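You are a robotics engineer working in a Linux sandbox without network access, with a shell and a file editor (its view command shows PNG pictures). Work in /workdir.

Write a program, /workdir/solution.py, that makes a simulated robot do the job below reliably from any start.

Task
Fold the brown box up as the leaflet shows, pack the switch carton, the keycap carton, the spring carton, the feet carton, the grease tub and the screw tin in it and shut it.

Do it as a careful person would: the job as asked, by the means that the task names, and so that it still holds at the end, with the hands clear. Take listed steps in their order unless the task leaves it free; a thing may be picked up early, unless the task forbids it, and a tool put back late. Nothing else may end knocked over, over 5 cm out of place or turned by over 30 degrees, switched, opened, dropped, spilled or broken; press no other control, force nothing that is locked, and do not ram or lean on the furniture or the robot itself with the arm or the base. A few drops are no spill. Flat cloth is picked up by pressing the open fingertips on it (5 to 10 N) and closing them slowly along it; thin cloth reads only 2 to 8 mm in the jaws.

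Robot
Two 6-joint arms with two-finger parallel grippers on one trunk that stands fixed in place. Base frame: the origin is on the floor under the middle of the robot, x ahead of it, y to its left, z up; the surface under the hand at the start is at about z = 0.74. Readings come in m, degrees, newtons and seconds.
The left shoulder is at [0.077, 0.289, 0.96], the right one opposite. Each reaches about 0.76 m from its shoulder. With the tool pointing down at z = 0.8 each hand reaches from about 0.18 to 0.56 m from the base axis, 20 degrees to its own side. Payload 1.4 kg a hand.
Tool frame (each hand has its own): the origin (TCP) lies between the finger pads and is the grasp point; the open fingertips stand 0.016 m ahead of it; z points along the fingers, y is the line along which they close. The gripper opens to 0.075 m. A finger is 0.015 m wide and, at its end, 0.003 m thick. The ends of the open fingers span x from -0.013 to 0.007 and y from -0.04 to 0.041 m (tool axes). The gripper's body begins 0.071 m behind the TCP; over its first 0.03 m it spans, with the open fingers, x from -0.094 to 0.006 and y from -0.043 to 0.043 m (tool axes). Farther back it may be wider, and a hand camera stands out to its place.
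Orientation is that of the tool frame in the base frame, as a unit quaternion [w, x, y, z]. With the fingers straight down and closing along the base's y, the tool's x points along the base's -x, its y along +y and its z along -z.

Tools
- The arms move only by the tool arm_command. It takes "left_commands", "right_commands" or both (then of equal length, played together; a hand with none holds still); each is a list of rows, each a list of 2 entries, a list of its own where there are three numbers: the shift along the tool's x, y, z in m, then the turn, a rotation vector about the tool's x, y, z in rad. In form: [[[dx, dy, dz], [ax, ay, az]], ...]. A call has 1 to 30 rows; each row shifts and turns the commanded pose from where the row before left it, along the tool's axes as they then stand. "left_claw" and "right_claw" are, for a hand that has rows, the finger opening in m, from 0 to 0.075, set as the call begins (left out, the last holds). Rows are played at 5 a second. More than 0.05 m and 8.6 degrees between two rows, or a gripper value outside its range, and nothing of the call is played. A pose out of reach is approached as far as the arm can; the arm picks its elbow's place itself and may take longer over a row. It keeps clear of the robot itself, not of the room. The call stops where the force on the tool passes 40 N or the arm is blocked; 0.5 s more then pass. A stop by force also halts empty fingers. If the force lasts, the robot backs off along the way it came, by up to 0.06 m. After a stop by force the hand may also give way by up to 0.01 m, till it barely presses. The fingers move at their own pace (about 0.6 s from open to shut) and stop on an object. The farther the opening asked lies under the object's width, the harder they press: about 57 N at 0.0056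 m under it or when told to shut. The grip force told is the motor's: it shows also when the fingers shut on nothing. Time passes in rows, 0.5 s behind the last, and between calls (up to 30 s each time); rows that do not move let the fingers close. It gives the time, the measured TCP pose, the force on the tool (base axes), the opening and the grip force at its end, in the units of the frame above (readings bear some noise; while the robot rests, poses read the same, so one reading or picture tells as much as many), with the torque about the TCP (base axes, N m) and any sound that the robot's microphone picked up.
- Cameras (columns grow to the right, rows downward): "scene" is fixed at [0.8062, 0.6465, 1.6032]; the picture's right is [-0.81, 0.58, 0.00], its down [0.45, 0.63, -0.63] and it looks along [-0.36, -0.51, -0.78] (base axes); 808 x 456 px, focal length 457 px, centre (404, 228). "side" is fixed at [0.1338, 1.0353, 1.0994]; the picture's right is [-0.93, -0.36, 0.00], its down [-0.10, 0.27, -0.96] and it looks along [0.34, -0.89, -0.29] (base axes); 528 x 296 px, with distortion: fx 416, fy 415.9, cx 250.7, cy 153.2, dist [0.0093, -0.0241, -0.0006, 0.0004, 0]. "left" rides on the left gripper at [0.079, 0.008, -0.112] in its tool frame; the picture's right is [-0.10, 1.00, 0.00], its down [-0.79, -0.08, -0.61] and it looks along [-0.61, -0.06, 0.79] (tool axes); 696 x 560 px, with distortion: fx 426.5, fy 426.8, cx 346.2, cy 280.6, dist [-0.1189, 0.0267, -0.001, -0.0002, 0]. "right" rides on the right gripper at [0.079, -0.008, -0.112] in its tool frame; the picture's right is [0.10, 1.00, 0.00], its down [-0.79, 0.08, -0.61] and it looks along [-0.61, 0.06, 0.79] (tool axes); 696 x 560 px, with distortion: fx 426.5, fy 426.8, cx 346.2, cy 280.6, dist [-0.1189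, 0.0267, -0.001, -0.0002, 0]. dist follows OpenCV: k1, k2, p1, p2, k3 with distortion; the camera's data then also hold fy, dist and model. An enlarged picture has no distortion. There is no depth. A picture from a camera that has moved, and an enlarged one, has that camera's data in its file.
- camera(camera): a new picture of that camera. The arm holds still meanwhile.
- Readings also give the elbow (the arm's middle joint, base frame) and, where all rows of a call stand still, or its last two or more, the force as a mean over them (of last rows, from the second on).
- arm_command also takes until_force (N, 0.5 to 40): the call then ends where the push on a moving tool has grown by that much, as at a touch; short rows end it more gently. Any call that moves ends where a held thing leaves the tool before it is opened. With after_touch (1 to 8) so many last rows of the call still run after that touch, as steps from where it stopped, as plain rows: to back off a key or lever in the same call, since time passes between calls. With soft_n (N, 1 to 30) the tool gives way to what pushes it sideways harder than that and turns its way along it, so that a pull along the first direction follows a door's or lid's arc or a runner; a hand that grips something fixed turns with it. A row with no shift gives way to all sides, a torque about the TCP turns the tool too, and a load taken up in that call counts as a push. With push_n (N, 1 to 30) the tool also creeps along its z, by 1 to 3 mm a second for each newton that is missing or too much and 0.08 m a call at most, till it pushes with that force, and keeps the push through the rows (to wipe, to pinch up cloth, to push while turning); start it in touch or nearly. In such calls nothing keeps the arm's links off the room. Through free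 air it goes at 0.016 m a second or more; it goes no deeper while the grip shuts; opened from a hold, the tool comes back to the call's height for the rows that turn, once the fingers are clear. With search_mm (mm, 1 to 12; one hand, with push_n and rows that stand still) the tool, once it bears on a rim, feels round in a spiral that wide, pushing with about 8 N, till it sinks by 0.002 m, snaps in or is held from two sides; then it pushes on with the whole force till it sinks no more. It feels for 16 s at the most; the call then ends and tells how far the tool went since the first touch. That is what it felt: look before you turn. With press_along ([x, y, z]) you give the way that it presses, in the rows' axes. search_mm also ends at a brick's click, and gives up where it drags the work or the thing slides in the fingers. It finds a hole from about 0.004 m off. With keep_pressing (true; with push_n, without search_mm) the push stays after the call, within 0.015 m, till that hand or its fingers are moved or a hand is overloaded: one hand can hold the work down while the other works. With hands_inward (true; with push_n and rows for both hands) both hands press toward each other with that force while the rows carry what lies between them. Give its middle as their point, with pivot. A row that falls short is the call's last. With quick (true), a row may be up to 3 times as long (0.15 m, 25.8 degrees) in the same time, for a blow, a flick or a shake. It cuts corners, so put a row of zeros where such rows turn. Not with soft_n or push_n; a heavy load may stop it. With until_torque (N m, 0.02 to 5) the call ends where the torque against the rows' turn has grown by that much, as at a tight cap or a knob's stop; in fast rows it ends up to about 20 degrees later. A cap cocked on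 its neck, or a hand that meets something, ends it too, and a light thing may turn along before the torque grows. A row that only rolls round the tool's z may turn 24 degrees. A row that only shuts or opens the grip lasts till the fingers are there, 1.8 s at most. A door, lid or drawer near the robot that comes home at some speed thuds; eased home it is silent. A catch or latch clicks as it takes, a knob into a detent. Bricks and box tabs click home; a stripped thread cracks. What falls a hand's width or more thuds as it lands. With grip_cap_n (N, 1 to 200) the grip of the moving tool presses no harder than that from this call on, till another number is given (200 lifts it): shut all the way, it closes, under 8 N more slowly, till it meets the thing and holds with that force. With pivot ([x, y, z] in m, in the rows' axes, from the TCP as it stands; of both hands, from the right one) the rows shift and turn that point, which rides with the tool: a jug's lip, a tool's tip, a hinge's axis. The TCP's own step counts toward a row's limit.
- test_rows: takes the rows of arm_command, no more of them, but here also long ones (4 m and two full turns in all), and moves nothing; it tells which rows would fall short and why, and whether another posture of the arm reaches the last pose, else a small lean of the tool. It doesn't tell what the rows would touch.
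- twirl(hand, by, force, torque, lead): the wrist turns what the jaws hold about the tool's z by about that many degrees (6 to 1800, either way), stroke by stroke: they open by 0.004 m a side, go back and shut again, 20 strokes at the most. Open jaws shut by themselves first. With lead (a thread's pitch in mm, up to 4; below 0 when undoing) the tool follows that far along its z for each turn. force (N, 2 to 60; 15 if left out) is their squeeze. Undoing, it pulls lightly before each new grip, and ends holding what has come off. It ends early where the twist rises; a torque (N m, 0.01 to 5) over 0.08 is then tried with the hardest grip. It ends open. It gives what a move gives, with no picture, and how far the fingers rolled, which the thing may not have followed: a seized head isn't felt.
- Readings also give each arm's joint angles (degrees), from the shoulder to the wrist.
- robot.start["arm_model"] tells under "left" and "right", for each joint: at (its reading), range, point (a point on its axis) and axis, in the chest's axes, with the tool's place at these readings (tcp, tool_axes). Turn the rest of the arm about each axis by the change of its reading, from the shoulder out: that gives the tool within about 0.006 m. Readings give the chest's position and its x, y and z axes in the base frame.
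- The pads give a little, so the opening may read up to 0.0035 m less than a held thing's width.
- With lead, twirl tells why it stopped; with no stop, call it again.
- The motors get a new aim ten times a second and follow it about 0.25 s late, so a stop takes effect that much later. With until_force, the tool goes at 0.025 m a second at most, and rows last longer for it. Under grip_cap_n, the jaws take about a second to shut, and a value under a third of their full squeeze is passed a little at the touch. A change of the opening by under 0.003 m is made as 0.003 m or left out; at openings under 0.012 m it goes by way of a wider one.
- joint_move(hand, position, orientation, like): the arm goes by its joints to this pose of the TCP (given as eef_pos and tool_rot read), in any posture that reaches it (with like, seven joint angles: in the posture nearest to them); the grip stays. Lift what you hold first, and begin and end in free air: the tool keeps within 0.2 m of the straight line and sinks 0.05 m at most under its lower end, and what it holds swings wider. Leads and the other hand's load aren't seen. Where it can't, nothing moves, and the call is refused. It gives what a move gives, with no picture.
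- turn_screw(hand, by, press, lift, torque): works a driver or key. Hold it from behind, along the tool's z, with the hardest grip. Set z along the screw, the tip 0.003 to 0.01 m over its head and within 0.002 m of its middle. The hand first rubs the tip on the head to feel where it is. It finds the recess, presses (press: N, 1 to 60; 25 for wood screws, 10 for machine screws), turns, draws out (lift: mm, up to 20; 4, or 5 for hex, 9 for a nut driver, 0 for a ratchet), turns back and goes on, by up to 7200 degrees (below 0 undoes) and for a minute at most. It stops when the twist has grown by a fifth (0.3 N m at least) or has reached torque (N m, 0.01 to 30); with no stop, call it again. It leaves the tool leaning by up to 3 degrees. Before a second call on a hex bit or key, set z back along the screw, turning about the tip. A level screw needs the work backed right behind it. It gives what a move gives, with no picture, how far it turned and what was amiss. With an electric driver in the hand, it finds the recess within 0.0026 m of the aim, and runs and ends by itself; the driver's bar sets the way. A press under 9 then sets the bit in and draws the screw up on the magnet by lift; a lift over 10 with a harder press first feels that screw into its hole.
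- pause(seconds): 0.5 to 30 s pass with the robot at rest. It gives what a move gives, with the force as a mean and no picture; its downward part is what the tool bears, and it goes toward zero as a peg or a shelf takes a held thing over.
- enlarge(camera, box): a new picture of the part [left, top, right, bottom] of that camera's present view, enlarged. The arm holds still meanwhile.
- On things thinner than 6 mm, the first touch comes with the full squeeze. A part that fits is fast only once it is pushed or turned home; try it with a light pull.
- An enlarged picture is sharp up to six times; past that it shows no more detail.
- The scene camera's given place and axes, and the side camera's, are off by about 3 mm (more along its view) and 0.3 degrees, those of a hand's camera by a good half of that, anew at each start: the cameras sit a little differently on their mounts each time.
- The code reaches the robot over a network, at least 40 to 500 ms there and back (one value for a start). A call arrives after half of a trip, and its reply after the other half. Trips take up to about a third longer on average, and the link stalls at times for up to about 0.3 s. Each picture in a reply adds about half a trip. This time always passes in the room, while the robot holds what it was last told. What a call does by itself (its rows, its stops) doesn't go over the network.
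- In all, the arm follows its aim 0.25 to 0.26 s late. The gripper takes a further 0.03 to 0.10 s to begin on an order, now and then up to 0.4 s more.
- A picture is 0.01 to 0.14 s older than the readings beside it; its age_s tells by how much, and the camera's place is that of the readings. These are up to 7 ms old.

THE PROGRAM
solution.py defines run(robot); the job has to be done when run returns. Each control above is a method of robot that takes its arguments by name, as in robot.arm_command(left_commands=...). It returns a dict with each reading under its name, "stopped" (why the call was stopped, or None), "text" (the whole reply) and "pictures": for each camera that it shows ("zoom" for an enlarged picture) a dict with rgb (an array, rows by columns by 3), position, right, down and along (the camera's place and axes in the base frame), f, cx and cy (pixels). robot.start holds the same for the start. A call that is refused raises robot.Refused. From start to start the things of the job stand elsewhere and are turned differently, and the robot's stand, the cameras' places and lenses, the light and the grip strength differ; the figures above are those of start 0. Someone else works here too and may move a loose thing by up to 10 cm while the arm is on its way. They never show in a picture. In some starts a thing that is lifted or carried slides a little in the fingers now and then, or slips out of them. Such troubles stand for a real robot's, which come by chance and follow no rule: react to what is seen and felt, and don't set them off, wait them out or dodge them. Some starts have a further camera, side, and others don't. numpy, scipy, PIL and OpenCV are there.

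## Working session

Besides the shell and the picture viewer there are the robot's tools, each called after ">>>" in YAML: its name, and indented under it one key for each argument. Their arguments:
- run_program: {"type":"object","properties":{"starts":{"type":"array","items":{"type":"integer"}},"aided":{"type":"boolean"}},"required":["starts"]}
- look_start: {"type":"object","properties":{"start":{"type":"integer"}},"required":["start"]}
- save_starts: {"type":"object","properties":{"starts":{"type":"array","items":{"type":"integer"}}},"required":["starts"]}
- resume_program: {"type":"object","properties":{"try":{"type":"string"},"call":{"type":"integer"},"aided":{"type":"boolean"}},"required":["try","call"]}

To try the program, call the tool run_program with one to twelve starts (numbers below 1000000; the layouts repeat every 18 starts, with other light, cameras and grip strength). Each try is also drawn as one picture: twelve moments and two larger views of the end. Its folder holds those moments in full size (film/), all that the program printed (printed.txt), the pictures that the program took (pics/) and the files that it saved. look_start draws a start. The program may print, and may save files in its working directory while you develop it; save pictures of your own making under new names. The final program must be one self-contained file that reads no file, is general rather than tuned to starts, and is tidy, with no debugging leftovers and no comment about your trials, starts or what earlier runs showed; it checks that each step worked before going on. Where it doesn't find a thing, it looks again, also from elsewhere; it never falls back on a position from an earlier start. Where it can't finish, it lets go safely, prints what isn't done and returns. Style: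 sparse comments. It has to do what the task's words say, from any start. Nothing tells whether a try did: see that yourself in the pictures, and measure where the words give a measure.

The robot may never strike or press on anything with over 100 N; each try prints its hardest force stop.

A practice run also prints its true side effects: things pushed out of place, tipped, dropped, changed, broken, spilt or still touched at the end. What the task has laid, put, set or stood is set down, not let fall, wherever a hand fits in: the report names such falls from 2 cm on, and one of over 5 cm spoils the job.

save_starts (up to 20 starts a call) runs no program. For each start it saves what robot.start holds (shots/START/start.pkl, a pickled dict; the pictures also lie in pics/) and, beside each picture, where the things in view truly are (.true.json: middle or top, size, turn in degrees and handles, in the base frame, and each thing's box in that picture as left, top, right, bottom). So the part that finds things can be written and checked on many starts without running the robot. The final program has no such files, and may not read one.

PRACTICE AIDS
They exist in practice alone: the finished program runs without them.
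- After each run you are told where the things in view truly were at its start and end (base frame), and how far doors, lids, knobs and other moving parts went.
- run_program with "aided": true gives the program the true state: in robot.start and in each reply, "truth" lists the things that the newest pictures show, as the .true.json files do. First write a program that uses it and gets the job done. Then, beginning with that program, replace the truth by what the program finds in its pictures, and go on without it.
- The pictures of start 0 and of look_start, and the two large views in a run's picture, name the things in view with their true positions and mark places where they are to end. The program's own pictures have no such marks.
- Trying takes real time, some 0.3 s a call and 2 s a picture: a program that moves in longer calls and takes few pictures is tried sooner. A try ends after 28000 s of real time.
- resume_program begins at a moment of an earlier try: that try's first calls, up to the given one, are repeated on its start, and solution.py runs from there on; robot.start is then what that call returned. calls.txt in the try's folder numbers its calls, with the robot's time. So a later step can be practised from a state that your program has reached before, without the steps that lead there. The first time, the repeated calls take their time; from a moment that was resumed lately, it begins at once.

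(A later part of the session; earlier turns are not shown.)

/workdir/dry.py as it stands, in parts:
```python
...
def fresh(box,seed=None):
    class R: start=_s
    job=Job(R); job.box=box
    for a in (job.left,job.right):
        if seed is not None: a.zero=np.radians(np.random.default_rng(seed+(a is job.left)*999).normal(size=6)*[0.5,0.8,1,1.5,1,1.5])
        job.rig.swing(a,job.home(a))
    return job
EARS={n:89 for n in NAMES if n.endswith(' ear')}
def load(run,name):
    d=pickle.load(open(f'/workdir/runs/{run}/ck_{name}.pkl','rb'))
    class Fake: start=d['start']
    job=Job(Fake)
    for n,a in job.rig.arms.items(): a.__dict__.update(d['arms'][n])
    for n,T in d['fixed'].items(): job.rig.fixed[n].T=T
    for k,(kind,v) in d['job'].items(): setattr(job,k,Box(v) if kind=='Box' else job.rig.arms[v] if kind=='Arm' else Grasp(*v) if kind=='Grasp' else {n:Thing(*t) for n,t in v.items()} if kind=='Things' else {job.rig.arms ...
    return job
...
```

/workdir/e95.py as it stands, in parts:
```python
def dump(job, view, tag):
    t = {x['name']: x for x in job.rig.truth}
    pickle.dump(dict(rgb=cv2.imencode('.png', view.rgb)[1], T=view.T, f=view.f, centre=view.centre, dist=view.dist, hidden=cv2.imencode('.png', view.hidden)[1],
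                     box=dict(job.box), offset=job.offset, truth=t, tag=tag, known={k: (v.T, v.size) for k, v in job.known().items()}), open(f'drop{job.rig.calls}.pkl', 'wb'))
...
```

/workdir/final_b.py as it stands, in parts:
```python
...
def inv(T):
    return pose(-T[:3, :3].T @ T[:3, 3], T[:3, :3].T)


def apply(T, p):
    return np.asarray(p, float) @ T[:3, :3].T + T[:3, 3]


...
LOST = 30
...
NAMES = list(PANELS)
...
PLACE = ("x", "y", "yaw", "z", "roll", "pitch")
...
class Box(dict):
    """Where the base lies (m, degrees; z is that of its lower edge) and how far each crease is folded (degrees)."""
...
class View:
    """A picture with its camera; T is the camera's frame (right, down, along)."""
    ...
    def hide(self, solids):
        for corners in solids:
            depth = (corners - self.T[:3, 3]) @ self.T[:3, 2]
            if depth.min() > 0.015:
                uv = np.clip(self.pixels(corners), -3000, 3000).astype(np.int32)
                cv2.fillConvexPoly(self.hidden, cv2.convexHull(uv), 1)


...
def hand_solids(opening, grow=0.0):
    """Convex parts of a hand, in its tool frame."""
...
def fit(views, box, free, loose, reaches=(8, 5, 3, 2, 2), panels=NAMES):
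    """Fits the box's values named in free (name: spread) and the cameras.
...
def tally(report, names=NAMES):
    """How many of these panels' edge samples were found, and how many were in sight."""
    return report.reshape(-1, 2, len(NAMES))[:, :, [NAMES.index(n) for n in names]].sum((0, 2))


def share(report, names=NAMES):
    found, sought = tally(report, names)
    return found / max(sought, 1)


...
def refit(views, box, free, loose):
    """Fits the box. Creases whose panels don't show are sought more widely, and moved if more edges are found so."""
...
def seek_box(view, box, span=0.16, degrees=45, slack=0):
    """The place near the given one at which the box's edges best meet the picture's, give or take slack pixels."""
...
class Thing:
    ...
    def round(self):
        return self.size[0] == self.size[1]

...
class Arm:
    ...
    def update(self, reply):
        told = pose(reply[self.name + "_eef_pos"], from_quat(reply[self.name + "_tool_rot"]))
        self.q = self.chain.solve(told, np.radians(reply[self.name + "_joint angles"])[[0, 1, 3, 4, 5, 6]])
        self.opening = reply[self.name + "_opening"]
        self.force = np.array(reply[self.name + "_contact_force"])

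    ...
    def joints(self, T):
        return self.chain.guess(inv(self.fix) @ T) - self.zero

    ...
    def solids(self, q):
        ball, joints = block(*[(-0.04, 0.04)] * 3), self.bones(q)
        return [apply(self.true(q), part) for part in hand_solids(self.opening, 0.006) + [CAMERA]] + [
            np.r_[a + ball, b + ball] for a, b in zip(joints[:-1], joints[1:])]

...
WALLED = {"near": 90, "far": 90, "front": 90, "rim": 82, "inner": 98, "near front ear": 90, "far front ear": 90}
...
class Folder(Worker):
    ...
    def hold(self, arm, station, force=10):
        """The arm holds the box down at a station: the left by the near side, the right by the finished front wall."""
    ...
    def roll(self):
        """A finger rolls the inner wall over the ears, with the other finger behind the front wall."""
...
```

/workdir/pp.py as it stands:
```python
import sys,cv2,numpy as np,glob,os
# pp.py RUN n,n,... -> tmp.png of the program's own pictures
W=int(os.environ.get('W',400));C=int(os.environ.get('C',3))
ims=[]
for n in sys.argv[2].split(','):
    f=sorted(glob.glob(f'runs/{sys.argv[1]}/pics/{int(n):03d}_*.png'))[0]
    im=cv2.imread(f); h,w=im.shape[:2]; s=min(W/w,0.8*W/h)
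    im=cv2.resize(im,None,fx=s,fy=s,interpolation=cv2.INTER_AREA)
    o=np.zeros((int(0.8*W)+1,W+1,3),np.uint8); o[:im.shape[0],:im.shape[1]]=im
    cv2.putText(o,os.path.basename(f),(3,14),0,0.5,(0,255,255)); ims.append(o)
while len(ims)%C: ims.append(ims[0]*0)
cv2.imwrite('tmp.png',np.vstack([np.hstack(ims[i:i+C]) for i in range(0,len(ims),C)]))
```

View /workdir/t329.png

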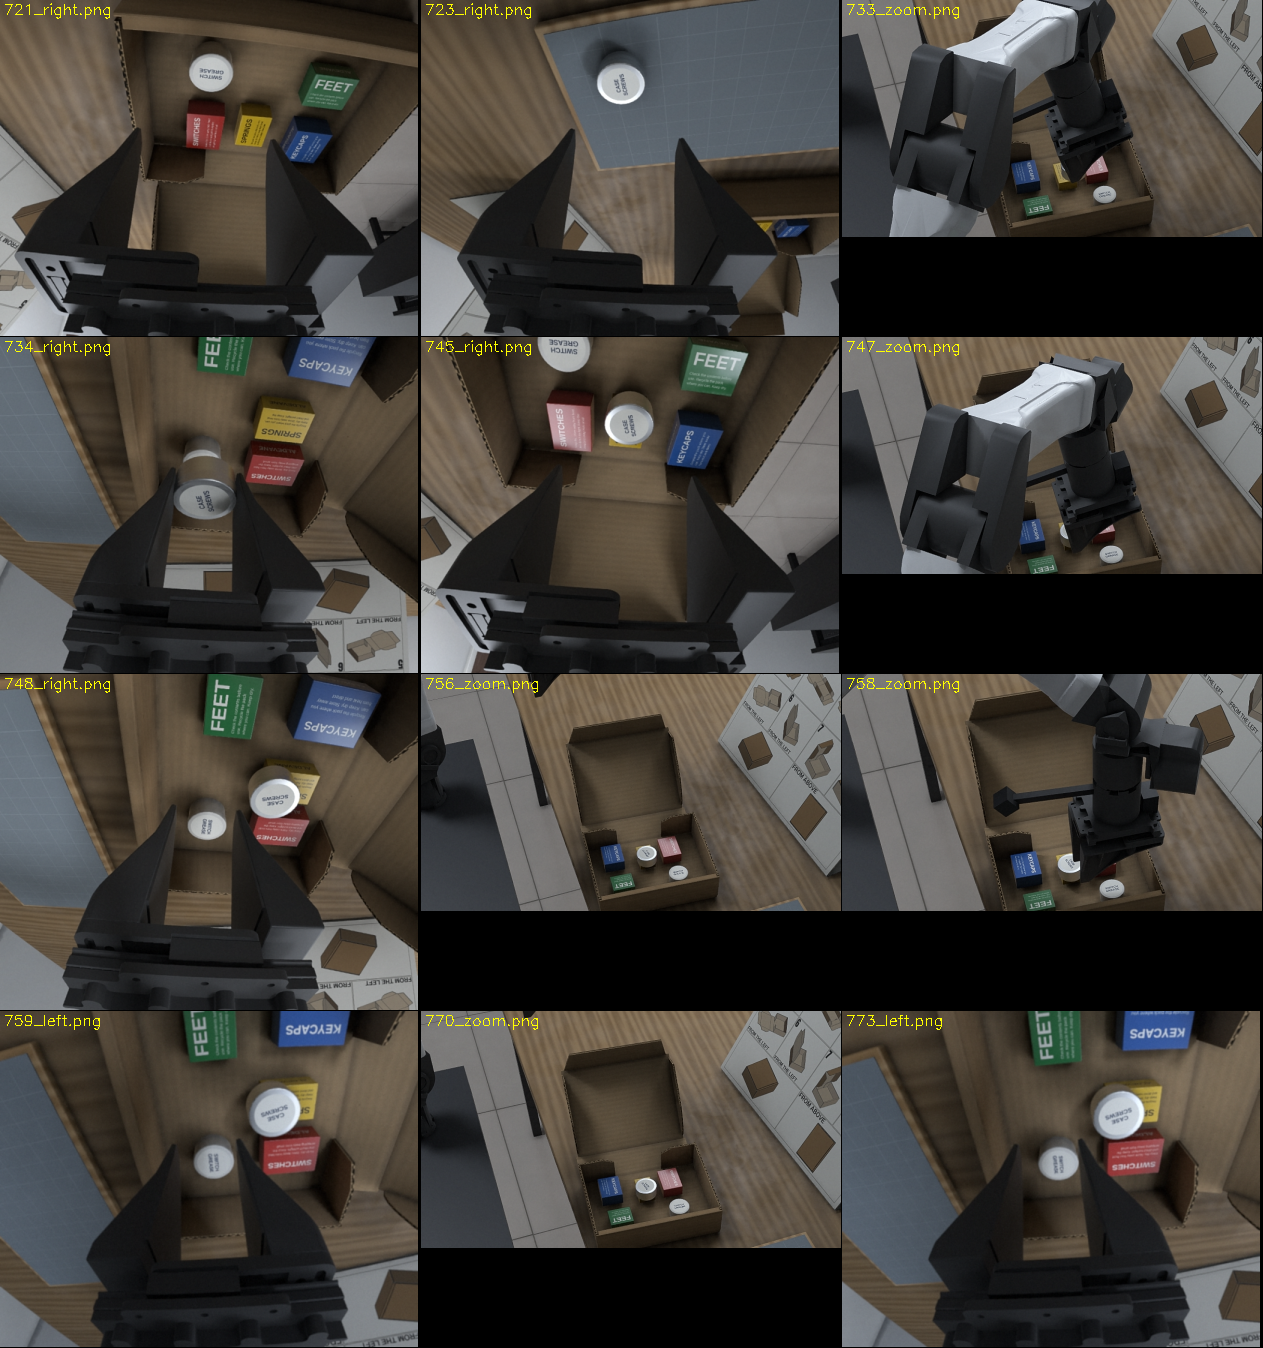

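```bash
cd /workdir; sed -n 268,464p see.py; cat mk.sh; cat dr.sh
```

```text
    strength = strength_of(step.mean(2))
    best = (np.minimum(strength, 0.25 + 0.2 * strength) * np.exp(-0.5 * (offsets / reach) ** 2)).argmax(1)
    best = np.clip(best, 1, len(offsets) - 2)
    a, b, c = (strength[np.arange(len(best)), best + k] for k in (-1, 0, 1))
    shift = offsets[best] + 0.5 * np.clip((a - c) / np.minimum(2 * (a - 2 * b + c), -1e-6), -1, 1)
    return shift, np.clip((b - 0.02) / 0.08, 0, 1) * (b >= 0.97 * np.maximum(a, c))


def robust_step(misses, x, weights, reach):
    miss = misses(x)
    J = np.column_stack([(misses(x + 1e-3 * e) - miss) / 1e-3 for e in np.eye(len(x))])
    dx = np.zeros(len(x))
    for width in np.geomspace(reach, max(0.25 * reach, 0.6), 6):
        w = weights / (1 + ((miss + J @ dx) / width) ** 2) ** 2 / (1 + width) ** 2
        dx = -np.linalg.solve(J.T @ (w[:, None] * J) + np.eye(len(x)), J.T @ (w * miss) + x)
    return x + dx


def fit(views, box, free, loose, reaches=(8, 5, 3, 2, 2), panels=NAMES):
    """Fits the box's values named in free (name: spread) and the cameras.

    loose gives for each view None or (spread in m, spread in degrees, the point it turns about)."""
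    keys = list(free)
    movers = [i for i, spread in enumerate(loose) if spread is not None]
    scale = np.r_[[free[k] for k in keys],
                  [v for i in movers for v in [loose[i][0]] * 3 + [math.radians(loose[i][1])] * 3]]
    starts = [view.T for view in views]

    def model(x):
        v = x * scale
        cameras = list(starts)
        for n, i in enumerate(movers):
            cameras[i] = nudge(starts[i], v[len(keys) + 6 * n:][:6], loose[i][2])
        return box.but({k: min(box[k] + d, STOPS.get(k, 360)) for k, d in zip(keys, v)}), cameras

    x, report = adjust(views, model, len(scale), reaches, panels)
    return model(x)[0], report


def tally(report, names=NAMES):
    """How many of these panels' edge samples were found, and how many were in sight."""
    return report.reshape(-1, 2, len(NAMES))[:, :, [NAMES.index(n) for n in names]].sum((0, 2))


def share(report, names=NAMES):
    found, sought = tally(report, names)
    return found / max(sought, 1)


def merit(report):
    return report[:, 0].sum() - 0.45 * report[:, 1].sum()


def best_fit(views, boxes, free, loose, reaches, panels=NAMES):
    """Of the fits begun at each of these boxes, the one whose edges show best; later ones must be clearly better."""
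    starts, best = [view.T for view in views], None
    for box in boxes:
        for view, T in zip(views, starts):
            view.T = T
        box, report = fit(views, box, free, loose, reaches, panels)
        if best is None or merit(report) > merit(best[1]) + 1.5:
            best = box, report, [view.T for view in views]
    for view, T in zip(views, best[2]):
        view.T = T
    return best[:2]


def offspring(name):
    return [other for other in NAMES if name in lineage(other)]


def likely(views, box, name, shown):
    """Of all the states that a crease and those in a row with it can have, the few that suit the pictures best."""
    if name == "front":
        rims = {b: np.interp(b, (0, 140, 180), (0, 36, 82)) for b in range(0, 181, 5)}
        boxes = [box.but(front=a, rim=rim, inner=b - rim) for a in range(0, 91, 3) for b, rim in rims.items() if b <= 20 + 2 * a]
    elif name == "back":
        boxes = [box.but(back=a, lid=b) for a in range(0, 91, 5) for b in range(0, 91, 4)]
    else:
        boxes = [box.but({name: a}) for a in range(-16, 105, 4)]
    scores = np.zeros(len(boxes))
    for view in views:
        maps = edge_maps(view, 4)
        maps = np.maximum(maps, 0.8 * np.roll(maps, 6, 0))
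        for i, box in enumerate(boxes):
            uv, out = seen_edges(view, box, view.T, shown)[2:]
            single = np.unique(uv // 7, axis=0, return_index=True)[1]
            scores[i] += 0.4 * len(single) - map_score(view, maps, uv[single], out[single])
    return [boxes[i] for i in np.argsort(scores)[:12]]


def fit_folds(views, box, free, loose):
    """Fits the box; a crease whose spread in free is 8 degrees or more is sought over three times that, from LOST on everywhere."""
    unsure = [name for name in NAMES if free.get(name, 0) >= 8]
    starts = [view.T for view in views]
    for i, name in enumerate(unsure):
        later = [other for other in unsure[i + 1:] if free[name] >= LOST or other not in offspring(name)]
        shown = [panel for panel in NAMES if not set(later) & set(lineage(panel))]
        boxes = [box.but({name: box[name] + by}) for by in sorted(np.arange(-3, 3.1, 0.75) * free[name], key=abs)]
        box = best_fit(views, boxes if free[name] < LOST else [box] + likely(views, box, name, shown),
                       {key: min(spread, 4) for key, spread in free.items() if key in PLACE or key in shown}, loose, (12, 7, 4, 2), shown)[0]
        for view, T in zip(views, starts):
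            view.T = T
    return fit(views, box, {key: min(spread, 4) for key, spread in free.items()}, loose, (12, 8, 5, 3, 2, 2))


def refit(views, box, free, loose):
    """Fits the box. Creases whose panels don't show are sought more widely, and moved if more edges are found so."""
    def attempt(free):
        for view, T in zip(views, starts):
            view.T = T
        return *fit_folds(views, box, free, loose), [view.T for view in views]

    starts = [view.T for view in views]
    best = attempt(free)
    astray = {name: 10 for name in NAMES if free.get(name, 8) < 8
              and tally(best[1], offspring(name))[1] > 12 and share(best[1], offspring(name)) < 0.35}
    if astray:
        other = attempt(dict(free, **astray))
        log('astray', list(astray), tally(best[1]), tally(other[1]))
        moved = [name for name in NAMES if astray.keys() & lineage(name)]
        if tally(other[1])[0] > tally(best[1])[0] + 10 and merit(other[1]) > merit(best[1]) and share(other[1], moved) > 0.52:
            best = other
    for view, T in zip(views, best[2]):
        view.T = T
    return best[:2]


def lineage(name):
    return [name] + lineage(PANELS[name][0]) if name else []


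def edge_maps(view, blur, grey=None):
    """For 12 directions, how sharply the picture darkens that way."""
    grey = view.light.mean(2) if grey is None else grey
    gx, gy = (cv2.Sobel(grey, cv2.CV_32F, *d) / 4 for d in ((1, 0), (0, 1)))
    size = np.hypot(gx, gy) + 1e-6
    strong = np.clip((size - 0.03) / 0.12, 0, 1) * (view.hidden == 0)
    maps = []
    for a in np.radians(np.arange(0, 360, 30)):
        m = strong * np.clip(-(gx * math.cos(a) + gy * math.sin(a)) / size, 0, 1) ** 6
        k = 2 * int(blur) + 1
        maps.append(cv2.GaussianBlur(cv2.dilate(m.astype(np.float32), np.ones((k, k))), (0, 0), 0.5 + blur / 2))
    return np.array(maps)


def map_score(view, maps, uv, out):
    """Sum of the edge maps at pixels uv (..., n, 2) whose outward normals are out."""
    way = np.round(np.arctan2(out[..., 1], out[..., 0]) / math.radians(30)).astype(int) % 12
    ij = np.round(uv).astype(int)
    inside = ((ij >= 0) & (ij < view.size)).all(-1)
    ij = np.clip(ij, 0, view.size - 1)
    return (maps[way, ij[..., 1], ij[..., 0]] * inside).sum(-1)


def seek_camera(view, box, pixels=60, degrees=6):
    """Turns the camera to where the box's edges best meet the picture's."""
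    index, _, _, out = seen_edges(view, box, view.T)
    if len(index) < 10:
        return
    points = edge_points(box)[0][index]
    maps = edge_maps(view, 3)
    step = 4 / view.f[0]
    pans = np.arange(-(pixels // 4), pixels // 4 + 1) * step
    best = (-1, None)
    for roll in np.radians(np.arange(-degrees, degrees + 0.1, 1.5)):
        def turned(a, b):
            return view.T @ pose([0, 0, 0], Rot.from_rotvec([a, b, roll]).as_matrix())
        base = view.pixels(points, turned(0, 0))
        da, db = ((view.pixels(points, turned(*d)) - base) / 0.02 for d in ((0.02, 0), (0, 0.02)))
        score = map_score(view, maps, base + pans[:, None, None, None] * da + pans[None, :, None, None] * db, out)
        i, j = np.unravel_index(score.argmax(), score.shape)
        if score[i, j] > best[0]:
            best = (score[i, j], turned(pans[i], pans[j]))
    view.T = best[1]


def seek_box(view, box, span=0.16, degrees=45, slack=0):
    """The place near the given one at which the box's edges best meet the picture's, give or take slack pixels."""
    for step, turn, blur in ((0.007, 2.0, 2 + slack), (0.002, 0.6, slack)):
        maps = edge_maps(view, blur)
        shifts = np.arange(-span, span + 1e-6, step)
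        shifts = np.array([(a, b, 0) for a in shifts for b in shifts])
        best = (-1, None)
        for yaw in box["yaw"] + np.arange(-degrees, degrees + 0.01, turn):
            turned = box.but(yaw=yaw)
            _, side, points, along = (values[::2] for values in facing_edges(turned, view.T[:3, 3]))
            tangent = view.pixels(points + 0.001 * along) - view.pixels(points)
            out = np.c_[-tangent[:, 1], tangent[:, 0]] * side[:, None]
            score = map_score(view, maps, view.pixels(points + shifts[:, None]), out)
            if score.max() > best[0]:
                dx, dy, _ = shifts[score.argmax()]
                best = (score.max(), turned.but(x=box["x"] + dx, y=box["y"] + dy))
        box, span, degrees = best[1], 1.5 * step, 1.5 * turn
    return box


#!/bin/bash
# usage: mk.sh exp.py [run checkpoint]
cd /workdir
if [ -n "$2" ]; then R="('$2','$3')"; grep -h "CHECKPOINT $3 " runs/$2/log.txt; else R=None; fi
(cat kin.py see.py things.py act.py job.py fold.py pack.py devvis.py dev.py; echo "RESUME=$R"; cat $1) > solution.py
python3 -m py_compile solution.py
#!/bin/bash
# usage: dr.sh last first_seed n
cd /workdir; h=$(( $3 / 2 ))
OMP_NUM_THREADS=1 timeout 570 python3 t36.py $1 $(seq $2 $(( $2 + h - 1 ))) > o1.txt 2>&1 &
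OMP_NUM_THREADS=1 timeout 570 python3 t36.py $1 $(seq $(( $2 + h )) $(( $2 + $3 - 1 ))) > o2.txt 2>&1; wait
grep -hv "^Trouble\|^The box" o1.txt o2.txt | sed "s/'//g; s/ carton//g" | cut -c1-260
```

```bash
cd /workdir; W=420 python3 pp.py 108_start336 462,464,465,496,498,500; cp tmp.png t336.png; cat runs/108_start329/pics/733_zoom.json | head -c 900; echo; sed -n 1,110p see.py
```

```text
{"position": [0.1811, -0.6104, 1.6165], "right": [0.9427, -0.3336, 0.0], "down": [-0.269, -0.7601, -0.5915], "along": [0.1973, 0.5576, -0.8063], "f": 1469.0, "cx": 479.5, "cy": 488.8, "age_s": 0.043}


# ---------------------------------------------------------------- the box

TABLE = 0.74
CARD = 0.003
FOLD = 0.001
HALF = 0.0815
LOST = 30


def _blank():
    """Panels as name: (parent, hinge point, hinge axis, outline); flat, in mm.

    x runs from the near side to the far side, y from the front wall to the lid."""
    def mirrored(half):
        return half + [(-x, y) for x, y in reversed(half)]

    panels = {
        "base": (None, (0, 0), (1, 0), mirrored([(101.5, -81.5), (101.5, 81.5)])),
        "front": ("base", (0, -81.5), (-1, 0), mirrored([(102.5, -134.5), (102.5, -81.5)])),
        "rim": ("front", (0, -134.5), (-1, 0), mirrored([(98.7, -141.5), (98.7, -134.5)])),
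        "inner": ("rim", (0, -141.5), (-1, 0), mirrored([(96, -192.7), (98.7, -141.5)])),
        "back": ("base", (0, 81.5), (1, 0), mirrored([(101.5, 81.5), (101.5, 134.5)])),
        "lid": ("back", (0, 134.5), (1, 0), mirrored([(97, 134.5), (97, 287.7)])),
        "tuck": ("lid", (0, 287.7), (1, 0), mirrored([(91.5, 287.7), (81, 331)])),
    }
    for name, s in (("near", -1), ("far", 1)):
        def side(points):
            return [(s * x, y) for x, y in points][::s]

        ear = [(104.5, 78), (153, 78), (153, 119), (143, 138), (104.5, 138)]
        panels[name] = ("base", (s * 101.5, 0), (0, -s), side([(101.5, -78), (154.5, -78), (154.5, 78), (101.5, 78)]))
        panels[name + " front ear"] = (name, (0, -78), (-1, 0), side([(x, -y) for x, y in reversed(ear)]))
        panels[name + " back ear"] = (name, (0, 78), (1, 0), side(ear))
        panels[name + " wing"] = ("lid", (s * 97, 0), (0, -s), side(
            [(97, 141), (107, 143), (115, 149), (129, 167), (142.3, 191.5), (142.3, 263), (97, 281)]))
    return {name: (parent, np.r_[point, 0] / 1000, np.r_[axis, 0.0], np.c_[outline, np.zeros(len(outline))] / 1000)
            for name, (parent, point, axis, outline) in panels.items()}


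PANELS = _blank()
NAMES = list(PANELS)
SLOTS = [np.array([(s * 0.0375, -0.0736, 0), (s * 0.074, -0.0736, 0), (s * 0.074, -0.078, 0), (s * 0.0375, -0.078, 0)])[::s]
         for s in (1, -1)]
PLACE = ("x", "y", "yaw", "z", "roll", "pitch")
STOPS = {"front": 91, "back": 91}


class Box(dict):
    """Where the base lies (m, degrees; z is that of its lower edge) and how far each crease is folded (degrees)."""

    def __init__(self, *args, **values):
        super().__init__({key: 0.0 for key in PLACE + tuple(NAMES[1:])})
        self.update(*args, **values)

    def but(self, *args, **values):
        other = Box(self)
        other.update(*args, **values)
        return other

    @property
    def frame(self):
        R = Rot.from_euler("ZYX", [self["yaw"], self["pitch"], self["roll"]], degrees=True).as_matrix()
        return pose([self["x"], self["y"], TABLE + CARD / 2 + self["z"] + HALF * abs(R[2, 1])], R)

    def panels(self):
        out = {"base": self.frame}
        for name in NAMES[1:]:
            parent, point, axis, _ = PANELS[name]
            out[name] = out[parent] @ turn_about(point, axis, math.radians(self[name]))
        return out


def _edges(step=0.006):
    """Samples of the panels' edges: panel, panel beyond (itself at a cut edge), point, direction (the card lies to its left)."""
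    samples = []
    loops = [(i, PANELS[name][3]) for i, name in enumerate(NAMES)] + [(0, slot) for slot in SLOTS]
    for k, (i, loop) in enumerate(loops):
        for a, b in zip(loop, np.roll(loop, -1, 0)):
            n, d = int(np.linalg.norm(b - a) / step), unit(b - a)
            out = np.cross(d, EZ) * (k < len(NAMES))
            for p in a + np.outer((np.arange(n) + 0.5) / max(n, 1), b - a):
                beyond = [j for j, name in enumerate(NAMES) if out.any() and _within(PANELS[name][3], p[None] + 0.0005 * out)[0]]
                samples.append((i, beyond[0], p + out * FOLD, d) if beyond else (i, i, p, d))
    return map(np.array, zip(*samples))


def _within(outline, points, margin=0.0):
    edge = np.roll(outline, -1, 0) - outline
    normal = np.c_[-edge[:, 1], edge[:, 0]] / np.linalg.norm(edge, axis=1)[:, None]
    return (points[:, :2] @ normal.T - (outline[:, :2] * normal).sum(1) > margin).all(1)


EDGE_PANEL, EDGE_BEYOND, EDGE_POINT, EDGE_ALONG = _edges()
CUT = EDGE_PANEL == EDGE_BEYOND


# ---------------------------------------------------------------- pictures

class View:
    """A picture with its camera; T is the camera's frame (right, down, along)."""

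    def __init__(self, picture, T=None):
        self.rgb = picture["rgb"]
        axes = np.column_stack([picture[k] for k in ("right", "down", "along")])
        self.told = pose(picture["position"], Rot.from_matrix(axes).as_matrix())
        self.T = self.told if T is None else T
        self.f = np.array([picture["f"], picture.get("fy", picture["f"])])
        self.centre = np.array([picture["cx"], picture["cy"]]) - 0.5
```

View /workdir/t336.png

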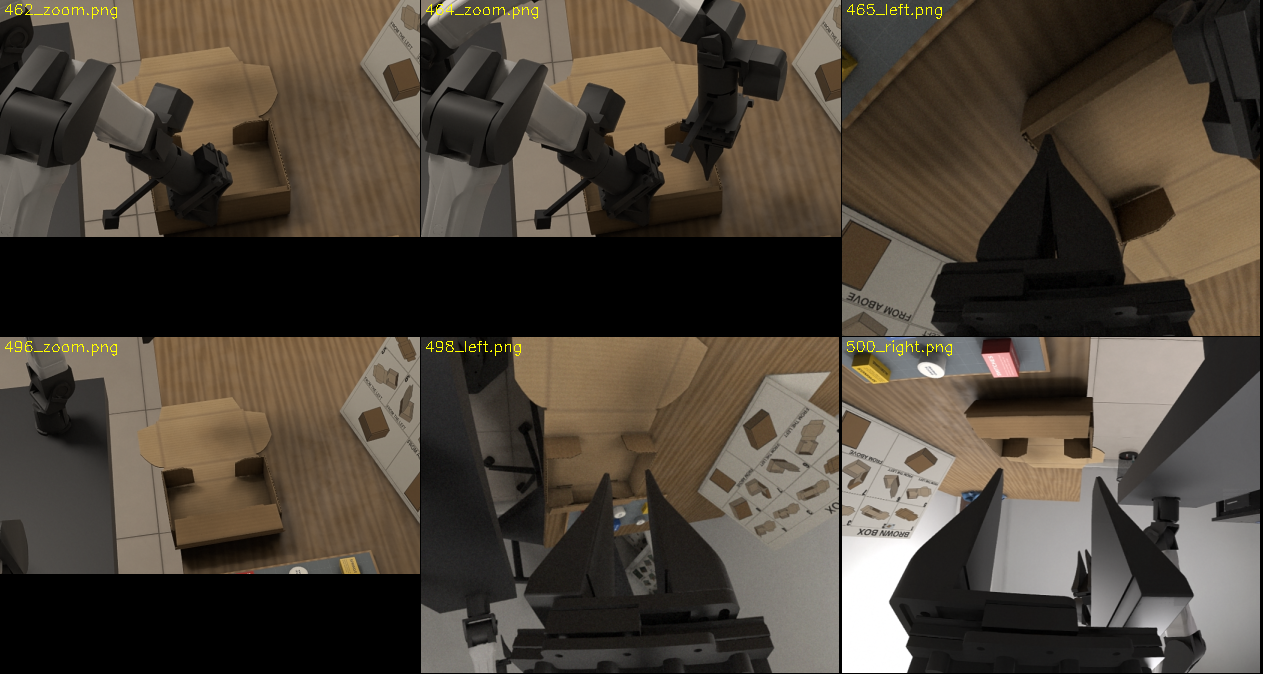

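```bash
cd /workdir; cat t36.py | head -120; sed -n 110,135p see.py; sed -n 205,262p see.py; grep -n "STATIONS\|WALLED =" -A2 fold.py | head -20
```

```text
import dry
from dry import *
dry.QUIET=not os.environ.get('V') if (os:=__import__('os')) else 0
def truth(n):
    T=json.load(open(f'/workdir/shots/{n}/pics/000_scene.true.json')); T=T if isinstance(T,list) else T['things']
    b=[t for t in T if t['name']=='brown box'][0]
    return Box(x=b['centre'][0]+rng.normal()*0.005,y=b['centre'][1]+rng.normal()*0.005,yaw=b['yaw']+rng.normal())
def look(self,arm=None,*more,afar=False,**sp):
    b=self.box; k=1 if sp and not (arm and arm.now[2,3]>0 and False) else 0.7
    if self.holds: k=0.3
    self.box=b.but(x=b['x']+k*0.002*rng.normal(),y=b['y']+k*0.002*rng.normal(),yaw=b['yaw']+k*0.6*rng.normal())
    for n,s in sp.items():
        if n in NAMES and s>=5 and n not in self.locked and self.box[n]>20:
            self.box[n]+=rng.uniform(-5,3) if self.box[n]<80 or 'wing' in n or 'ear' in n else rng.uniform(-2,2)
Job.look=look
_carry=Job.carry
def carry(self,arm,place):
    b=self.box; _carry(self,arm,place)
    if self.box is not b and sys._getframe(1).f_code.co_name!='side':
        b=self.box; self.box=b.but(x=b['x']+0.003*rng.normal(),y=b['y']+0.003*rng.normal(),yaw=b['yaw']+1.2*rng.normal())
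Job.carry=carry
_back=Job.back
def back(self):
    _back(self); self.box.update(back=32+rng.uniform(-7,7),lid=27+rng.uniform(-7,7))
Job.back=back
_tuck=Job.tuck
def tuck(self):
    _tuck(self); self.box.update(back=21+rng.uniform(-10,10),lid=24+rng.uniform(-7,7))
Job.tuck=tuck
_ch=Worker.choose
def ch(self,options,touched,what,avoid=None):
    try: return _ch(self,options,touched,what,avoid)
    except NoWay: MISS.append(what[4:18]) if not any(k in what for k in SIZES) else 0; raise
Worker.choose=ch
last=int(sys.argv[1])
for n in map(int,sys.argv[2:]):
    t=time.time(); rng=np.random.default_rng(n); MISS=[]
    job=fresh(truth(n%18),n); job.first=1; job.last=last; job.offset=np.array([rng.uniform(-0.005,0.02),rng.uniform(-0.011,0.011),0]); job.box['x']-=job.offset[0]; job.box['y']-=job.offset[1]
    job.stocktake=lambda: None if job.loose or job.packed else put_things(job,[4,n%18][all(k in open(f'/workdir/shots/{n%18}/pics/000_scene.true.json').read() for k in SIZES)])
    try: job.work(); print(n,'ok',round(time.time()-t),MISS,' '.join(f'{k[:2]}({1000*v.middle[0]:.0f},{1000*v.middle[1]:.0f})' for k,v in job.packed.items()),flush=True)
    except Trouble as e: print(n,'TROUBLE',job.first,e,MISS,{k:round(float(v),3) for k,v in job.box.items() if k in PLACE[:3] or (k not in job.locked and abs(v)>3)},flush=True)
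        self.centre = np.array([picture["cx"], picture["cy"]]) - 0.5
        self.dist = picture.get("dist")
        self.size = np.array(self.rgb.shape[1::-1])
        self.light = cv2.GaussianBlur(np.log(self.rgb.astype(np.float32) + 12), (0, 0), 0.7)
        self.hidden = np.zeros(self.rgb.shape[:2], np.uint8)

    def pixels(self, points, T=None):
        T = self.T if T is None else T
        d = (np.asarray(points, float) - T[:3, 3]) @ T[:3, :3]
        z = np.maximum(d[..., 2], 1e-3)
        x, y = d[..., 0] / z, d[..., 1] / z
        if self.dist is not None:
            k1, k2, p1, p2, k3 = self.dist
            r2 = np.minimum(x * x + y * y, 2.0)
            s = 1 + r2 * (k1 + r2 * (k2 + r2 * k3))
            x, y = x * s + 2 * p1 * x * y + p2 * (r2 + 2 * x * x), y * s + p1 * (r2 + 2 * y * y) + 2 * p2 * x * y
        return np.stack([x, y], -1) * self.f + self.centre

    def sample(self, image, uv):
        uv = np.asarray(uv, np.float32)
        grid = uv.reshape(len(uv), -1, 2)
        out = cv2.remap(image, grid, None, cv2.INTER_LINEAR, borderMode=cv2.BORDER_REPLICATE)
        return out.reshape(uv.shape[:-1] + image.shape[2:])

    def shows(self, uv, margin=3):
        inside = ((uv > margin) & (uv < self.size - 1 - margin)).all(-1)
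    tangent = view.pixels(points + 0.001 * along, T) - uv
    length = np.linalg.norm(tangent, axis=1)
    out = np.c_[-tangent[:, 1], tangent[:, 0]] * (side / np.maximum(length, 1e-6))[:, None]
    depth = (points - T[:3, 3]) @ T[:3, 2]
    ok = (depth > 0.03) & (length * depth > 0.00025 * view.f[0]) & view.shows(uv)
    ok &= np.isin(EDGE_PANEL[index], [NAMES.index(name) for name in panels])
    return index[ok], side[ok], uv[ok], out[ok]


def profiles(view, uv, out, reach):
    """Step in log brightness across each edge, at offsets -reach..reach pixels along its normal."""
    steps = np.arange(-reach - 1, reach + 1.01, 0.5)
    tangent = np.c_[-out[:, 1], out[:, 0]]
    grid = uv[:, None, None] + steps[None, :, None, None] * out[:, None, None] \
        + np.array([-2.0, 0, 2.0])[None, None, :, None] * tangent[:, None, None]
    light = view.sample(view.light, grid).mean(2)
    return steps[2:-2], light[:, :-4] - light[:, 4:]


def nudge(T, d, about):
    """T moved by d[:3] and turned by the rotation vector d[3:] round a point."""
    R = Rot.from_rotvec(d[3:]).as_matrix()
    return pose(about + d[:3] - R @ about, R) @ T


def adjust(views, model, count, reaches, panels=NAMES):
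    """Fits count unknowns of spread 1 so that the box's edges meet those in the pictures.

    model(x) gives the box and each view's camera frame. Returns x and, per view and
    panel, how many edge samples were found and how many were in sight."""
    x = np.zeros(count)
    for reach in reaches:
        box, cameras = model(x)
        matches = []
        for view, T in zip(views, cameras):
            index, side, uv, out = seen_edges(view, box, T, panels)
            # Close to a camera the coarse passes search over more pixels.
            per_mm = view.f[0] / 1000 / ((edge_points(box)[0][index] - T[:3, 3]) @ T[:3, 2])
            scale = np.clip(per_mm, 1, min(reach / 2, 4))[:, None]
            shift, weight = find_steps(view, uv, out * scale, reach, lambda step: np.maximum(step, -0.6 * step))
            matches.append((index, side, uv + shift[:, None] * out * scale, out / scale, weight))

        def misses(x):
            box, cameras = model(x)
            points, _, normal = edge_points(box)
            return np.concatenate([
                ((view.pixels(points[index] + normal[index] * side[:, None] * CARD / 2, T) - uv) * out).sum(1)
                for view, T, (index, side, uv, out, _) in zip(views, cameras, matches)])

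        x = robust_step(misses, x, np.concatenate([m[4] for m in matches]), reach)
    miss = np.split(np.abs(misses(x)), np.cumsum([len(m[0]) for m in matches])[:-1])
    report = np.array([[np.bincount(EDGE_PANEL[m[0]], w, len(NAMES)) for w in ((d < 1.3) * m[4], None)]
                       for m, d in zip(matches, miss)])
    for view, T in zip(views, model(x)[1]):
        view.T = T
    return x, report


5:WALLED = {"near": 90, "far": 90, "front": 90, "rim": 82, "inner": 98, "near front ear": 90, "far front ear": 90}
6:STATIONS = {"near side": (0.385, 0.215, 22), "ears": (0.388, 0.21, -10), "front": (0.385, 0.19, -6), "roll": (0.39, 0.115, 1),
7-            "near wing": (0.42, 0.105, 12), "far wing": (0.375, 0.125, 50), "packing": (0.38, 0.11, -4)}
8-EDGE = 0.274
--
12:    return box.but(zip(PLACE, STATIONS[station] + (0, 0, 0)))
13-
14-
```

```bash
cd /workdir; cat dry.py | head -70; ls runs/108_start329/pics | head -20 | tr '\n' ' '; cat runs/108_start329/pics/734_right.json; ls runs/108_start329/film
```

```text
import pickle,time,sys
exec(''.join(open(f'/workdir/{n}.py').read() for n in ('kin','see','things','act','job','fold','pack','devvis')))
QUIET=False; ROWS=9
def log(*a):
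    if not QUIET: print(*[str(x).replace('np.float64','').replace('np.int64','')[:70] for x in a])
def snap(*a,**k): pass
fine=state=tilt=check=save=keep=snap
def _send(self,aims,claws,**o):
    for a,c in claws.items(): a.claw=c; a.opening=max(c,0.0085 if getattr(JOB.holds.get(a),'inset',0) else 0.002)
    for a in aims: a.q=a.want.copy(); a.told=aims[a][-1]
Rig.send=_send
def _swing(self,arm,T): arm.q=arm.plan([T])[0]; arm.restart(); arm.adrift=False
Rig.swing=_swing
Rig.call=lambda self,*a,**k: None
Job.look=lambda self,*a,**k: None
Job.grips=lambda self,arm: True
_s=pickle.load(open('/workdir/shots/4/start.pkl','rb'))
def fresh(box,seed=None):
    class R: start=_s
    job=Job(R); job.box=box
    for a in (job.left,job.right):
        if seed is not None: a.zero=np.radians(np.random.default_rng(seed+(a is job.left)*999).normal(size=6)*[0.5,0.8,1,1.5,1,1.5])
        job.rig.swing(a,job.home(a))
    return job
EARS={n:89 for n in NAMES if n.endswith(' ear')}
def load(run,name):
    d=pickle.load(open(f'/workdir/runs/{run}/ck_{name}.pkl','rb'))
    class Fake: start=d['start']
    job=Job(Fake)
    for n,a in job.rig.arms.items(): a.__dict__.update(d['arms'][n])
    for n,T in d['fixed'].items(): job.rig.fixed[n].T=T
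    for k,(kind,v) in d['job'].items(): setattr(job,k,Box(v) if kind=='Box' else job.rig.arms[v] if kind=='Arm' else Grasp(*v) if kind=='Grasp' else {n:Thing(*t) for n,t in v.items()} if kind=='Things' else {job.rig.arms[n]: Grasp(*t) for n, t in v.items()} if kind == 'Holds' else v)
    return job
WHY=['body/table','fingers/table','bones/table','platform','far','stock','card/body','card/bones','card/fingers','self','oh/hand','oh/bones','ob/hand','ob/bones']+['thing']*6
_choose=Worker.choose
def _verbose(self,options,touched,what,avoid=None):
    try: return _choose(self,options,touched,what,avoid)
    except Trouble:
        if QUIET or not what: raise
        rows=[]
        for cost,arm,way,keys in options:
            rooms=[arm.room(arm.joints(T)) for T,_,_ in keys]
            rows.append((-min(rooms),len(rows),arm,way,keys,rooms))
        for _,_,arm,way,keys,rooms in sorted(rows)[:ROWS]:
            g=[]
            for T,o,b in keys:
                v=self.gap(arm,arm.joints(T),o,b,touched,avoid); g.append(f'{1000*v:.0f}'+(':'+WHY[self.why] if v<0.006 else ''))
            print('   ',arm.name,str(way)[:50].replace('np.float64',''),np.round(rooms).astype(int),' '.join(g))
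        raise
Worker.choose=_verbose
Rig.clicks=2
def _seat(self,_l=Job.seat):
    self.rig.clicks=2; _l(self)
Job.seat=_seat

_route=Worker.route
def _timed(self,arm,goal,opening):
    t=time.time(); p=_route(self,arm,goal,opening)
    if not QUIET: print('      route',arm.name,len(p),'rows, direct',len(stride(arm.want,goal,0.028)),round(time.time()-t,1),'s')
    return p
Worker.route=_timed

def put_things(job,n):
    T=json.load(open(f'/workdir/shots/{n}/pics/000_scene.true.json')); T=T if isinstance(T,list) else T['things']
    for t in T:
        if t['name'] in SIZES: job.loose[t['name']]=Thing(t['name'],pose(t['centre'],rot(EZ,t['yaw'])))
import json
def _spot(self,name,near):
    if name not in self.loose: self.note(self._placed)
    return True
000_left.json 000_left.png 000_right.json 000_right.png 000_scene.json 000_scene.png 000_side.json 000_side.png 006_scene.json 006_scene.png 009_left.json 009_left.png 011_left.json 011_left.png 014_left.json 014_left.png 016_left.json 016_left.png 019_left.json 019_left.png {"position": [0.2803, 0.0925, 0.9288], "right": [0.03, 0.9996, 0.0088], "down": [0.5746, -0.0245, 0.818], "along": [0.8179, -0.0195, -0.575], "f": 426.5, "cx": 346.2, "cy": 280.6, "fy": 426.8, "dist": [-0.1189, 0.0267, -0.001, -0.0002, 0], "model": "radial", "age_s": 0.036}00_0s.png
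01_42s.png
02_99s.png
03_143s.png
04_237s.png
05_395s.png
06_576s.png
07_904s.png
08_1064s.png
09_1278s.png
10_1576s.png
11_1795s.png
```

```bash
cd /workdir; cat > t60.py <<'EOF'
import dry
from dry import *
def pic(run,name):
    d=json.load(open(f'runs/{run}/pics/{name}.json')); d['rgb']=cv2.imread(f'runs/{run}/pics/{name}.png')[...,::-1].copy(); return d
run='108_start329'
true=Box(WALLED,x=0.399,y=0.105,yaw=-5,back=13,lid=27,tuck=45,**{'near wing':60,'far wing':60,'near back ear':85,'far back ear':85})
job=fresh(true)
v=View(pic(run,'756_zoom'))
free={n:LOST if n in('back','lid','tuck') else 10 if 'wing' in n else 2 for n in NAMES[1:] if n not in WALLED}; free.update(x=.006,y=.006,yaw=2)
box,rep=refit([v],true,free,[None]); print({k:round(float(x),3) for k,x in box.items()},tally(rep))
place=dict(x=.006,y=.006,yaw=2.)
def test(name,hand,start,arm=job.right):
    v=View(pic(run,name))
    if hand:
        T=View(pic(run,hand)).told@inv(arm.mount); v.hide(arm.solids(arm.joints(T)))
    near,seen=fit([v],start,place,[None],(20,12,8,5,3,2))
    print(name,'near',[round(float(near[k]),3) for k in PLACE[:3]],tally(seen).round(),round(share(seen),2))
    for deg in (30,45):
        far,found=fit([v],seek_box(v,start,0.11,deg),place,[None],(8,5,3,2))
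        print('   far',deg,[round(float(far[k]),3) for k in PLACE[:3]],tally(found).round(),round(share(found),2))
    if hand:
        h=View(pic(run,hand)); h.hide([apply(T,p) for p in hand_solids(0.04,0.002)])
        for b in (near,far):
            h.T=h.told
            b2,r=fit([v,h],b,place,[None,(0.006,3,T[:3,3])],(12,8,5,3,2)); print('   both',[round(float(b2[k]),3) for k in PLACE[:3]],r.sum(2).round())
    return far
test('710_zoom','711_right',box)
far=test('733_zoom','734_right',box)
test('747_zoom','748_right',far)
test('756_zoom',None,far)
pickle.dump(dict(box),open('b329.pkl','wb'))
EOF
OMP_NUM_THREADS=1 python3 t60.py
```

```text
{'x': 0.404, 'y': 0.108, 'yaw': -4.281, 'z': 0.0, 'roll': 0.0, 'pitch': 0.0, 'front': 90.0, 'rim': 82.0, 'inner': 98.0, 'back': 15.567, 'lid': 31.348, 'tuck': 62.049, 'near': 90.0, 'near front ear': 90.0, 'near back ear': 84.427, 'near wing': 83.272, 'far': 90.0, 'far front ear': 90.0, 'far back ear': 85.074, 'far wing': 91.362} [179.2453 307.    ]
710_zoom near [0.401, 0.109, -3.844] [29. 62.] 0.46
   far 30 [0.303, 0.219, 1.047] [38. 74.] 0.51
   far 45 [0.305, 0.149, 2.033] [ 21. 103.] 0.2
   both [0.402, 0.108, -4.935] [[ 30.  60.]
 [ 53. 103.]]
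   both [0.307, 0.148, 2.721] [[ 22. 104.]
 [ 11. 118.]]
733_zoom near [0.403, 0.109, -3.964] [ 52. 114.] 0.46
   far 30 [0.408, 0.153, -4.897] [ 56. 106.] 0.52
   far 45 [0.407, 0.153, -4.916] [ 56. 106.] 0.53
   both [0.402, 0.11, -4.635] [[ 43. 115.]
 [ 40. 123.]]
   both [0.408, 0.153, -4.89] [[ 58. 106.]
 [ 13.  88.]]
747_zoom near [0.408, 0.154, -5.744] [27. 50.] 0.54
   far 30 [0.439, 0.151, -5.797] [ 29. 131.] 0.22
   far 45 [0.458, 0.149, -6.63] [ 30. 181.] 0.17
   both [0.408, 0.153, -5.703] [[29. 52.]
 [11. 82.]]
   both [0.458, 0.149, -6.454] [[ 33. 182.]
 [ 29. 142.]]
756_zoom near [0.409, 0.153, -5.661] [115. 329.] 0.35
   far 30 [0.404, 0.109, -4.256] [185. 307.] 0.6
   far 45 [0.404, 0.108, -4.304] [168. 306.] 0.55
```

```bash
cd /workdir; cat > t61.py <<'EOF'
import dry
from dry import *
dry.ROWS=4
for f,r,i in ((52,40,70),(48,36,76),(60,45,80),(45,30,55),(70,55,85),(56,40,70)):
    box=Box(x=0.383,y=0.114,yaw=0,near=87,far=87,front=f,rim=r,inner=i,**EARS)
    job=fresh(box,3); job.attempt=1
    print('---',f,r,i)
    try:
        job.hold(job.left,'roll'); job.roll(); print('ok')
    except Trouble as e: print('T',e)
EOF
OMP_NUM_THREADS=1 python3 t61.py 2>&1 | grep -v route
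```

```text
--- 52 40 70
choose the near panel left ((33, -42, 20, -1), 4, [{'x':  -6.5 of 8
    right (-15, -20, 1) [45 45 45 40 29] -1:stock -1:stock -1:stock 16 -25:ob/bones
    right (0, -20, 1) [44 44 43 38 27] -1:stock -1:stock -1:stock 16 -13:ob/bones
    right (15, -20, 1) [42 42 41 37 25] -1:stock -1:stock -1:stock 16 1:ob/bones
    right (-15, -10, 1) [40 40 40 35 23] -0:stock -0:stock -0:stock 16 4:oh/hand
T no hand gets at the inner wall
--- 48 36 76
choose the near panel left ((33, -42, 20, -1), 4, [{'x':  -6.5 of 8
    right (-15, -20, 1) [46 46 45 40 29] -3:stock -3:stock -2:stock 15 -25:ob/bones
    right (0, -20, 1) [44 44 43 39 27] -3:stock -3:stock -2:stock 15 -13:ob/bones
    right (15, -20, 1) [42 42 42 37 25] -3:stock -3:stock -2:stock 15 1:ob/bones
    right (-15, -10, 1) [41 41 40 35 23] -3:stock -3:stock -2:stock 14 4:oh/hand
T no hand gets at the inner wall
--- 60 45 80
choose the near panel left ((33, -42, 20, -1), 4, [{'x':  -6.5 of 8
choose the inner wall right (-15, 0, 1) 5.2 of 10
ok
--- 45 30 55
choose the near panel left ((33, -42, 20, -1), 4, [{'x':  -6.5 of 8
    right (-15, -20, 1) [48 48 44 38 29] -0:stock -0:stock 10 13 -25:ob/bones
    right (0, -20, 1) [47 47 42 37 27] -0:stock -0:stock 10 20 -13:ob/bones
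    right (15, -20, 1) [45 45 40 35 25] -0:stock -0:stock 10 24 1:ob/bones
    right (-15, -10, 1) [43 43 38 33 23] 1:stock 1:stock 10 17 4:oh/hand
T no hand gets at the inner wall
--- 70 55 85
choose the near panel left ((33, -42, 20, -1), 4, [{'x':  -6.5 of 8
choose the inner wall right (-15, 0, 1) -6.8 of 10
ok
--- 56 40 70
choose the near panel left ((33, -42, 20, -1), 4, [{'x':  -6.5 of 8
    right (-15, -20, 1) [45 45 45 40 29] 1:stock 1:stock 1:stock 16 -25:ob/bones
    right (0, -20, 1) [43 43 43 38 27] 1:stock 1:stock 1:stock 16 -13:ob/bones
    right (15, -20, 1) [41 41 41 37 25] 1:stock 1:stock 1:stock 16 1:ob/bones
    right (-15, -10, 1) [39 39 39 35 23] 1:stock 1:stock 1:stock 16 4:oh/hand
T no hand gets at the inner wall
```

```bash
cd /workdir; sed -n 91,114p job.py; for d in $(ls -d runs/10[0-7]_* runs/9[0-9]_* 2>/dev/null); do f=$d/log.txt; [ -f $f ] || continue; grep -q "\] top" $f || continue; echo "$d $(grep -h 'choose the top of the front' $f | head -1 | sed 's/.*left//; s/) .*/)/') $(grep -h -A1 '\] top\|\] let go\|\] harder' $f | grep -o 'z -\?[0-9.]* open [0-9.]* grip [0-9.]* clicks [0-9]' | awk '{printf "z%s/c%s ", $2,$8}') $(grep -h -B1 '\] harder' $f | grep -o 'F \[[^]]*\]') $(grep -c 'was blocked' $f)"; done | tail -60
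```

```text
    def gap(self, *args, **more):
        return self.gaps(*args, **more).min()

    def gaps(self, arm, q, opening, box=None, touched=(), other=None):
        """The room between an arm and each thing round it, in m; the fingers may meet what touched names."""
        box = box or self.box
        fingers, body, bones = arm.cloud(q, opening)
        hand = np.r_[fingers, body]
        x, y, z = (hand + self.offset).T
        other = self.other(arm).hull() if other is None else other
        gaps = [body[:, 2].min() - TABLE, fingers[:, 2].min() - TABLE + 0.014 * ("table" in touched) + ("edge" in touched),
                bones[:, 2].min() - BONE - TABLE, np.maximum(x - PLATFORM[0], z - PLATFORM[2]).min(),
                np.maximum(FAR + 0.45 * (z - TABLE) - x, -0.08 - y).min(),
                np.maximum(y + 0.02, z - TABLE - self.stock).min() if "board" not in touched else 1.0,
                card_gap(box, body, NAMES), card_gap(box, bones, NAMES) - BONE,
                card_gap(box, fingers, [name for name in NAMES if name not in touched]),
                cKDTree(bones[:12]).query(body)[0].min() - BONE - 0.008]
        for tree, radius in other:
            gaps += [tree.query(hand[::4])[0].min() - radius - 0.016, tree.query(bones)[0].min() - radius - BONE - 0.02]
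        gaps += [thing.gap(points) for things, points in ((self.loose, hand), (self.packed, apply(inv(box.frame), hand)))
                 for name, thing in things.items() if name not in touched]
        self.why = int(np.argmin(gaps))
        return np.array(gaps)

runs/100_start44  (86, 0, -180, 150) z0.44/c0 z0.18/c2 z-0.83/c2  F [ 1.4 -0.  29.6] 0
runs/100_start54  (76, 0, -180, 150) z0.18/c2 z-0.61/c2   0
runs/100_start55  (86, 0, -180, 150) z0.19/c2 z-0.66/c2   0
runs/100_start57  (86, 0, -180, 150) z0.05/c2 z-0.81/c2   0
runs/100_start58  (76, 0, -180, 150) z0.11/c2 z-0.76/c2   0
runs/100_start59  (76, 0, -180, 150) z0.12/c2 z-0.65/c2   0
runs/100_start64  (86, 0, -180, 150) z0.13/c2 z-0.81/c2   0
runs/100_start65  (86, 0, -180, 150) z0.17/c2 z-0.60/c2   0
runs/100_start67  (86, 0, -180, 150) z0.19/c2 z-0.72/c2   0
runs/100_start68  (86, 0, -180, 150) z0.14/c2 z-0.82/c2   0
runs/100_start69  (86, 0, -180, 150) z0.13/c2 z-0.88/c2   0
runs/100_start72  (76, 0, -180, 150) z0.01/c2 z-0.86/c2   0
runs/106_start312  (86, 0, -180, 150) z0.19/c2 z-0.54/c2   0
runs/106_start313  (86, 0, -180, 150) z0.13/c2 z-0.75/c2   0
runs/106_start314  (76, 0, -180, 150) z-0.15/c2 z-0.90/c2   0
runs/106_start315  (76, 0, -180, 150) z0.14/c2 z-0.72/c2   0
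runs/106_start316  (86, 0, -180, 150) z0.21/c2 z-0.59/c2   0
runs/106_start317  (76, 0, -180, 150) z0.14/c2 z-0.81/c2   0
runs/106_start318  (76, 0, -180, 150) z-0.15/c2 z-1.05/c2   0
runs/106_start319  (76, 0, -180, 150) z-0.11/c2 z-0.84/c2   0
runs/106_start320  (76, 0, -180, 150) z0.19/c2 z-0.56/c2   0
runs/106_start321  (86, 0, -180, 150) z0.17/c2 z-0.73/c2   0
runs/107_start322  (76, 0, -180, 150) z0.15/c2 z-0.73/c2   0
runs/107_start323  (76, 0, -180, 150) z-0.06/c2 z-0.95/c2   0
runs/107_start324  (86, 0, -180, 150) z-0.14/c2 z-0.83/c2   0
runs/107_start325  (86, 0, -180, 150) z0.92/c0 z-0.11/c2   2
runs/107_start326  (76, 0, -180, 150) z0.11/c2 z-0.84/c2   0
runs/107_start327  (76, 0, -180, 150) z0.14/c2 z-0.77/c2   0
```

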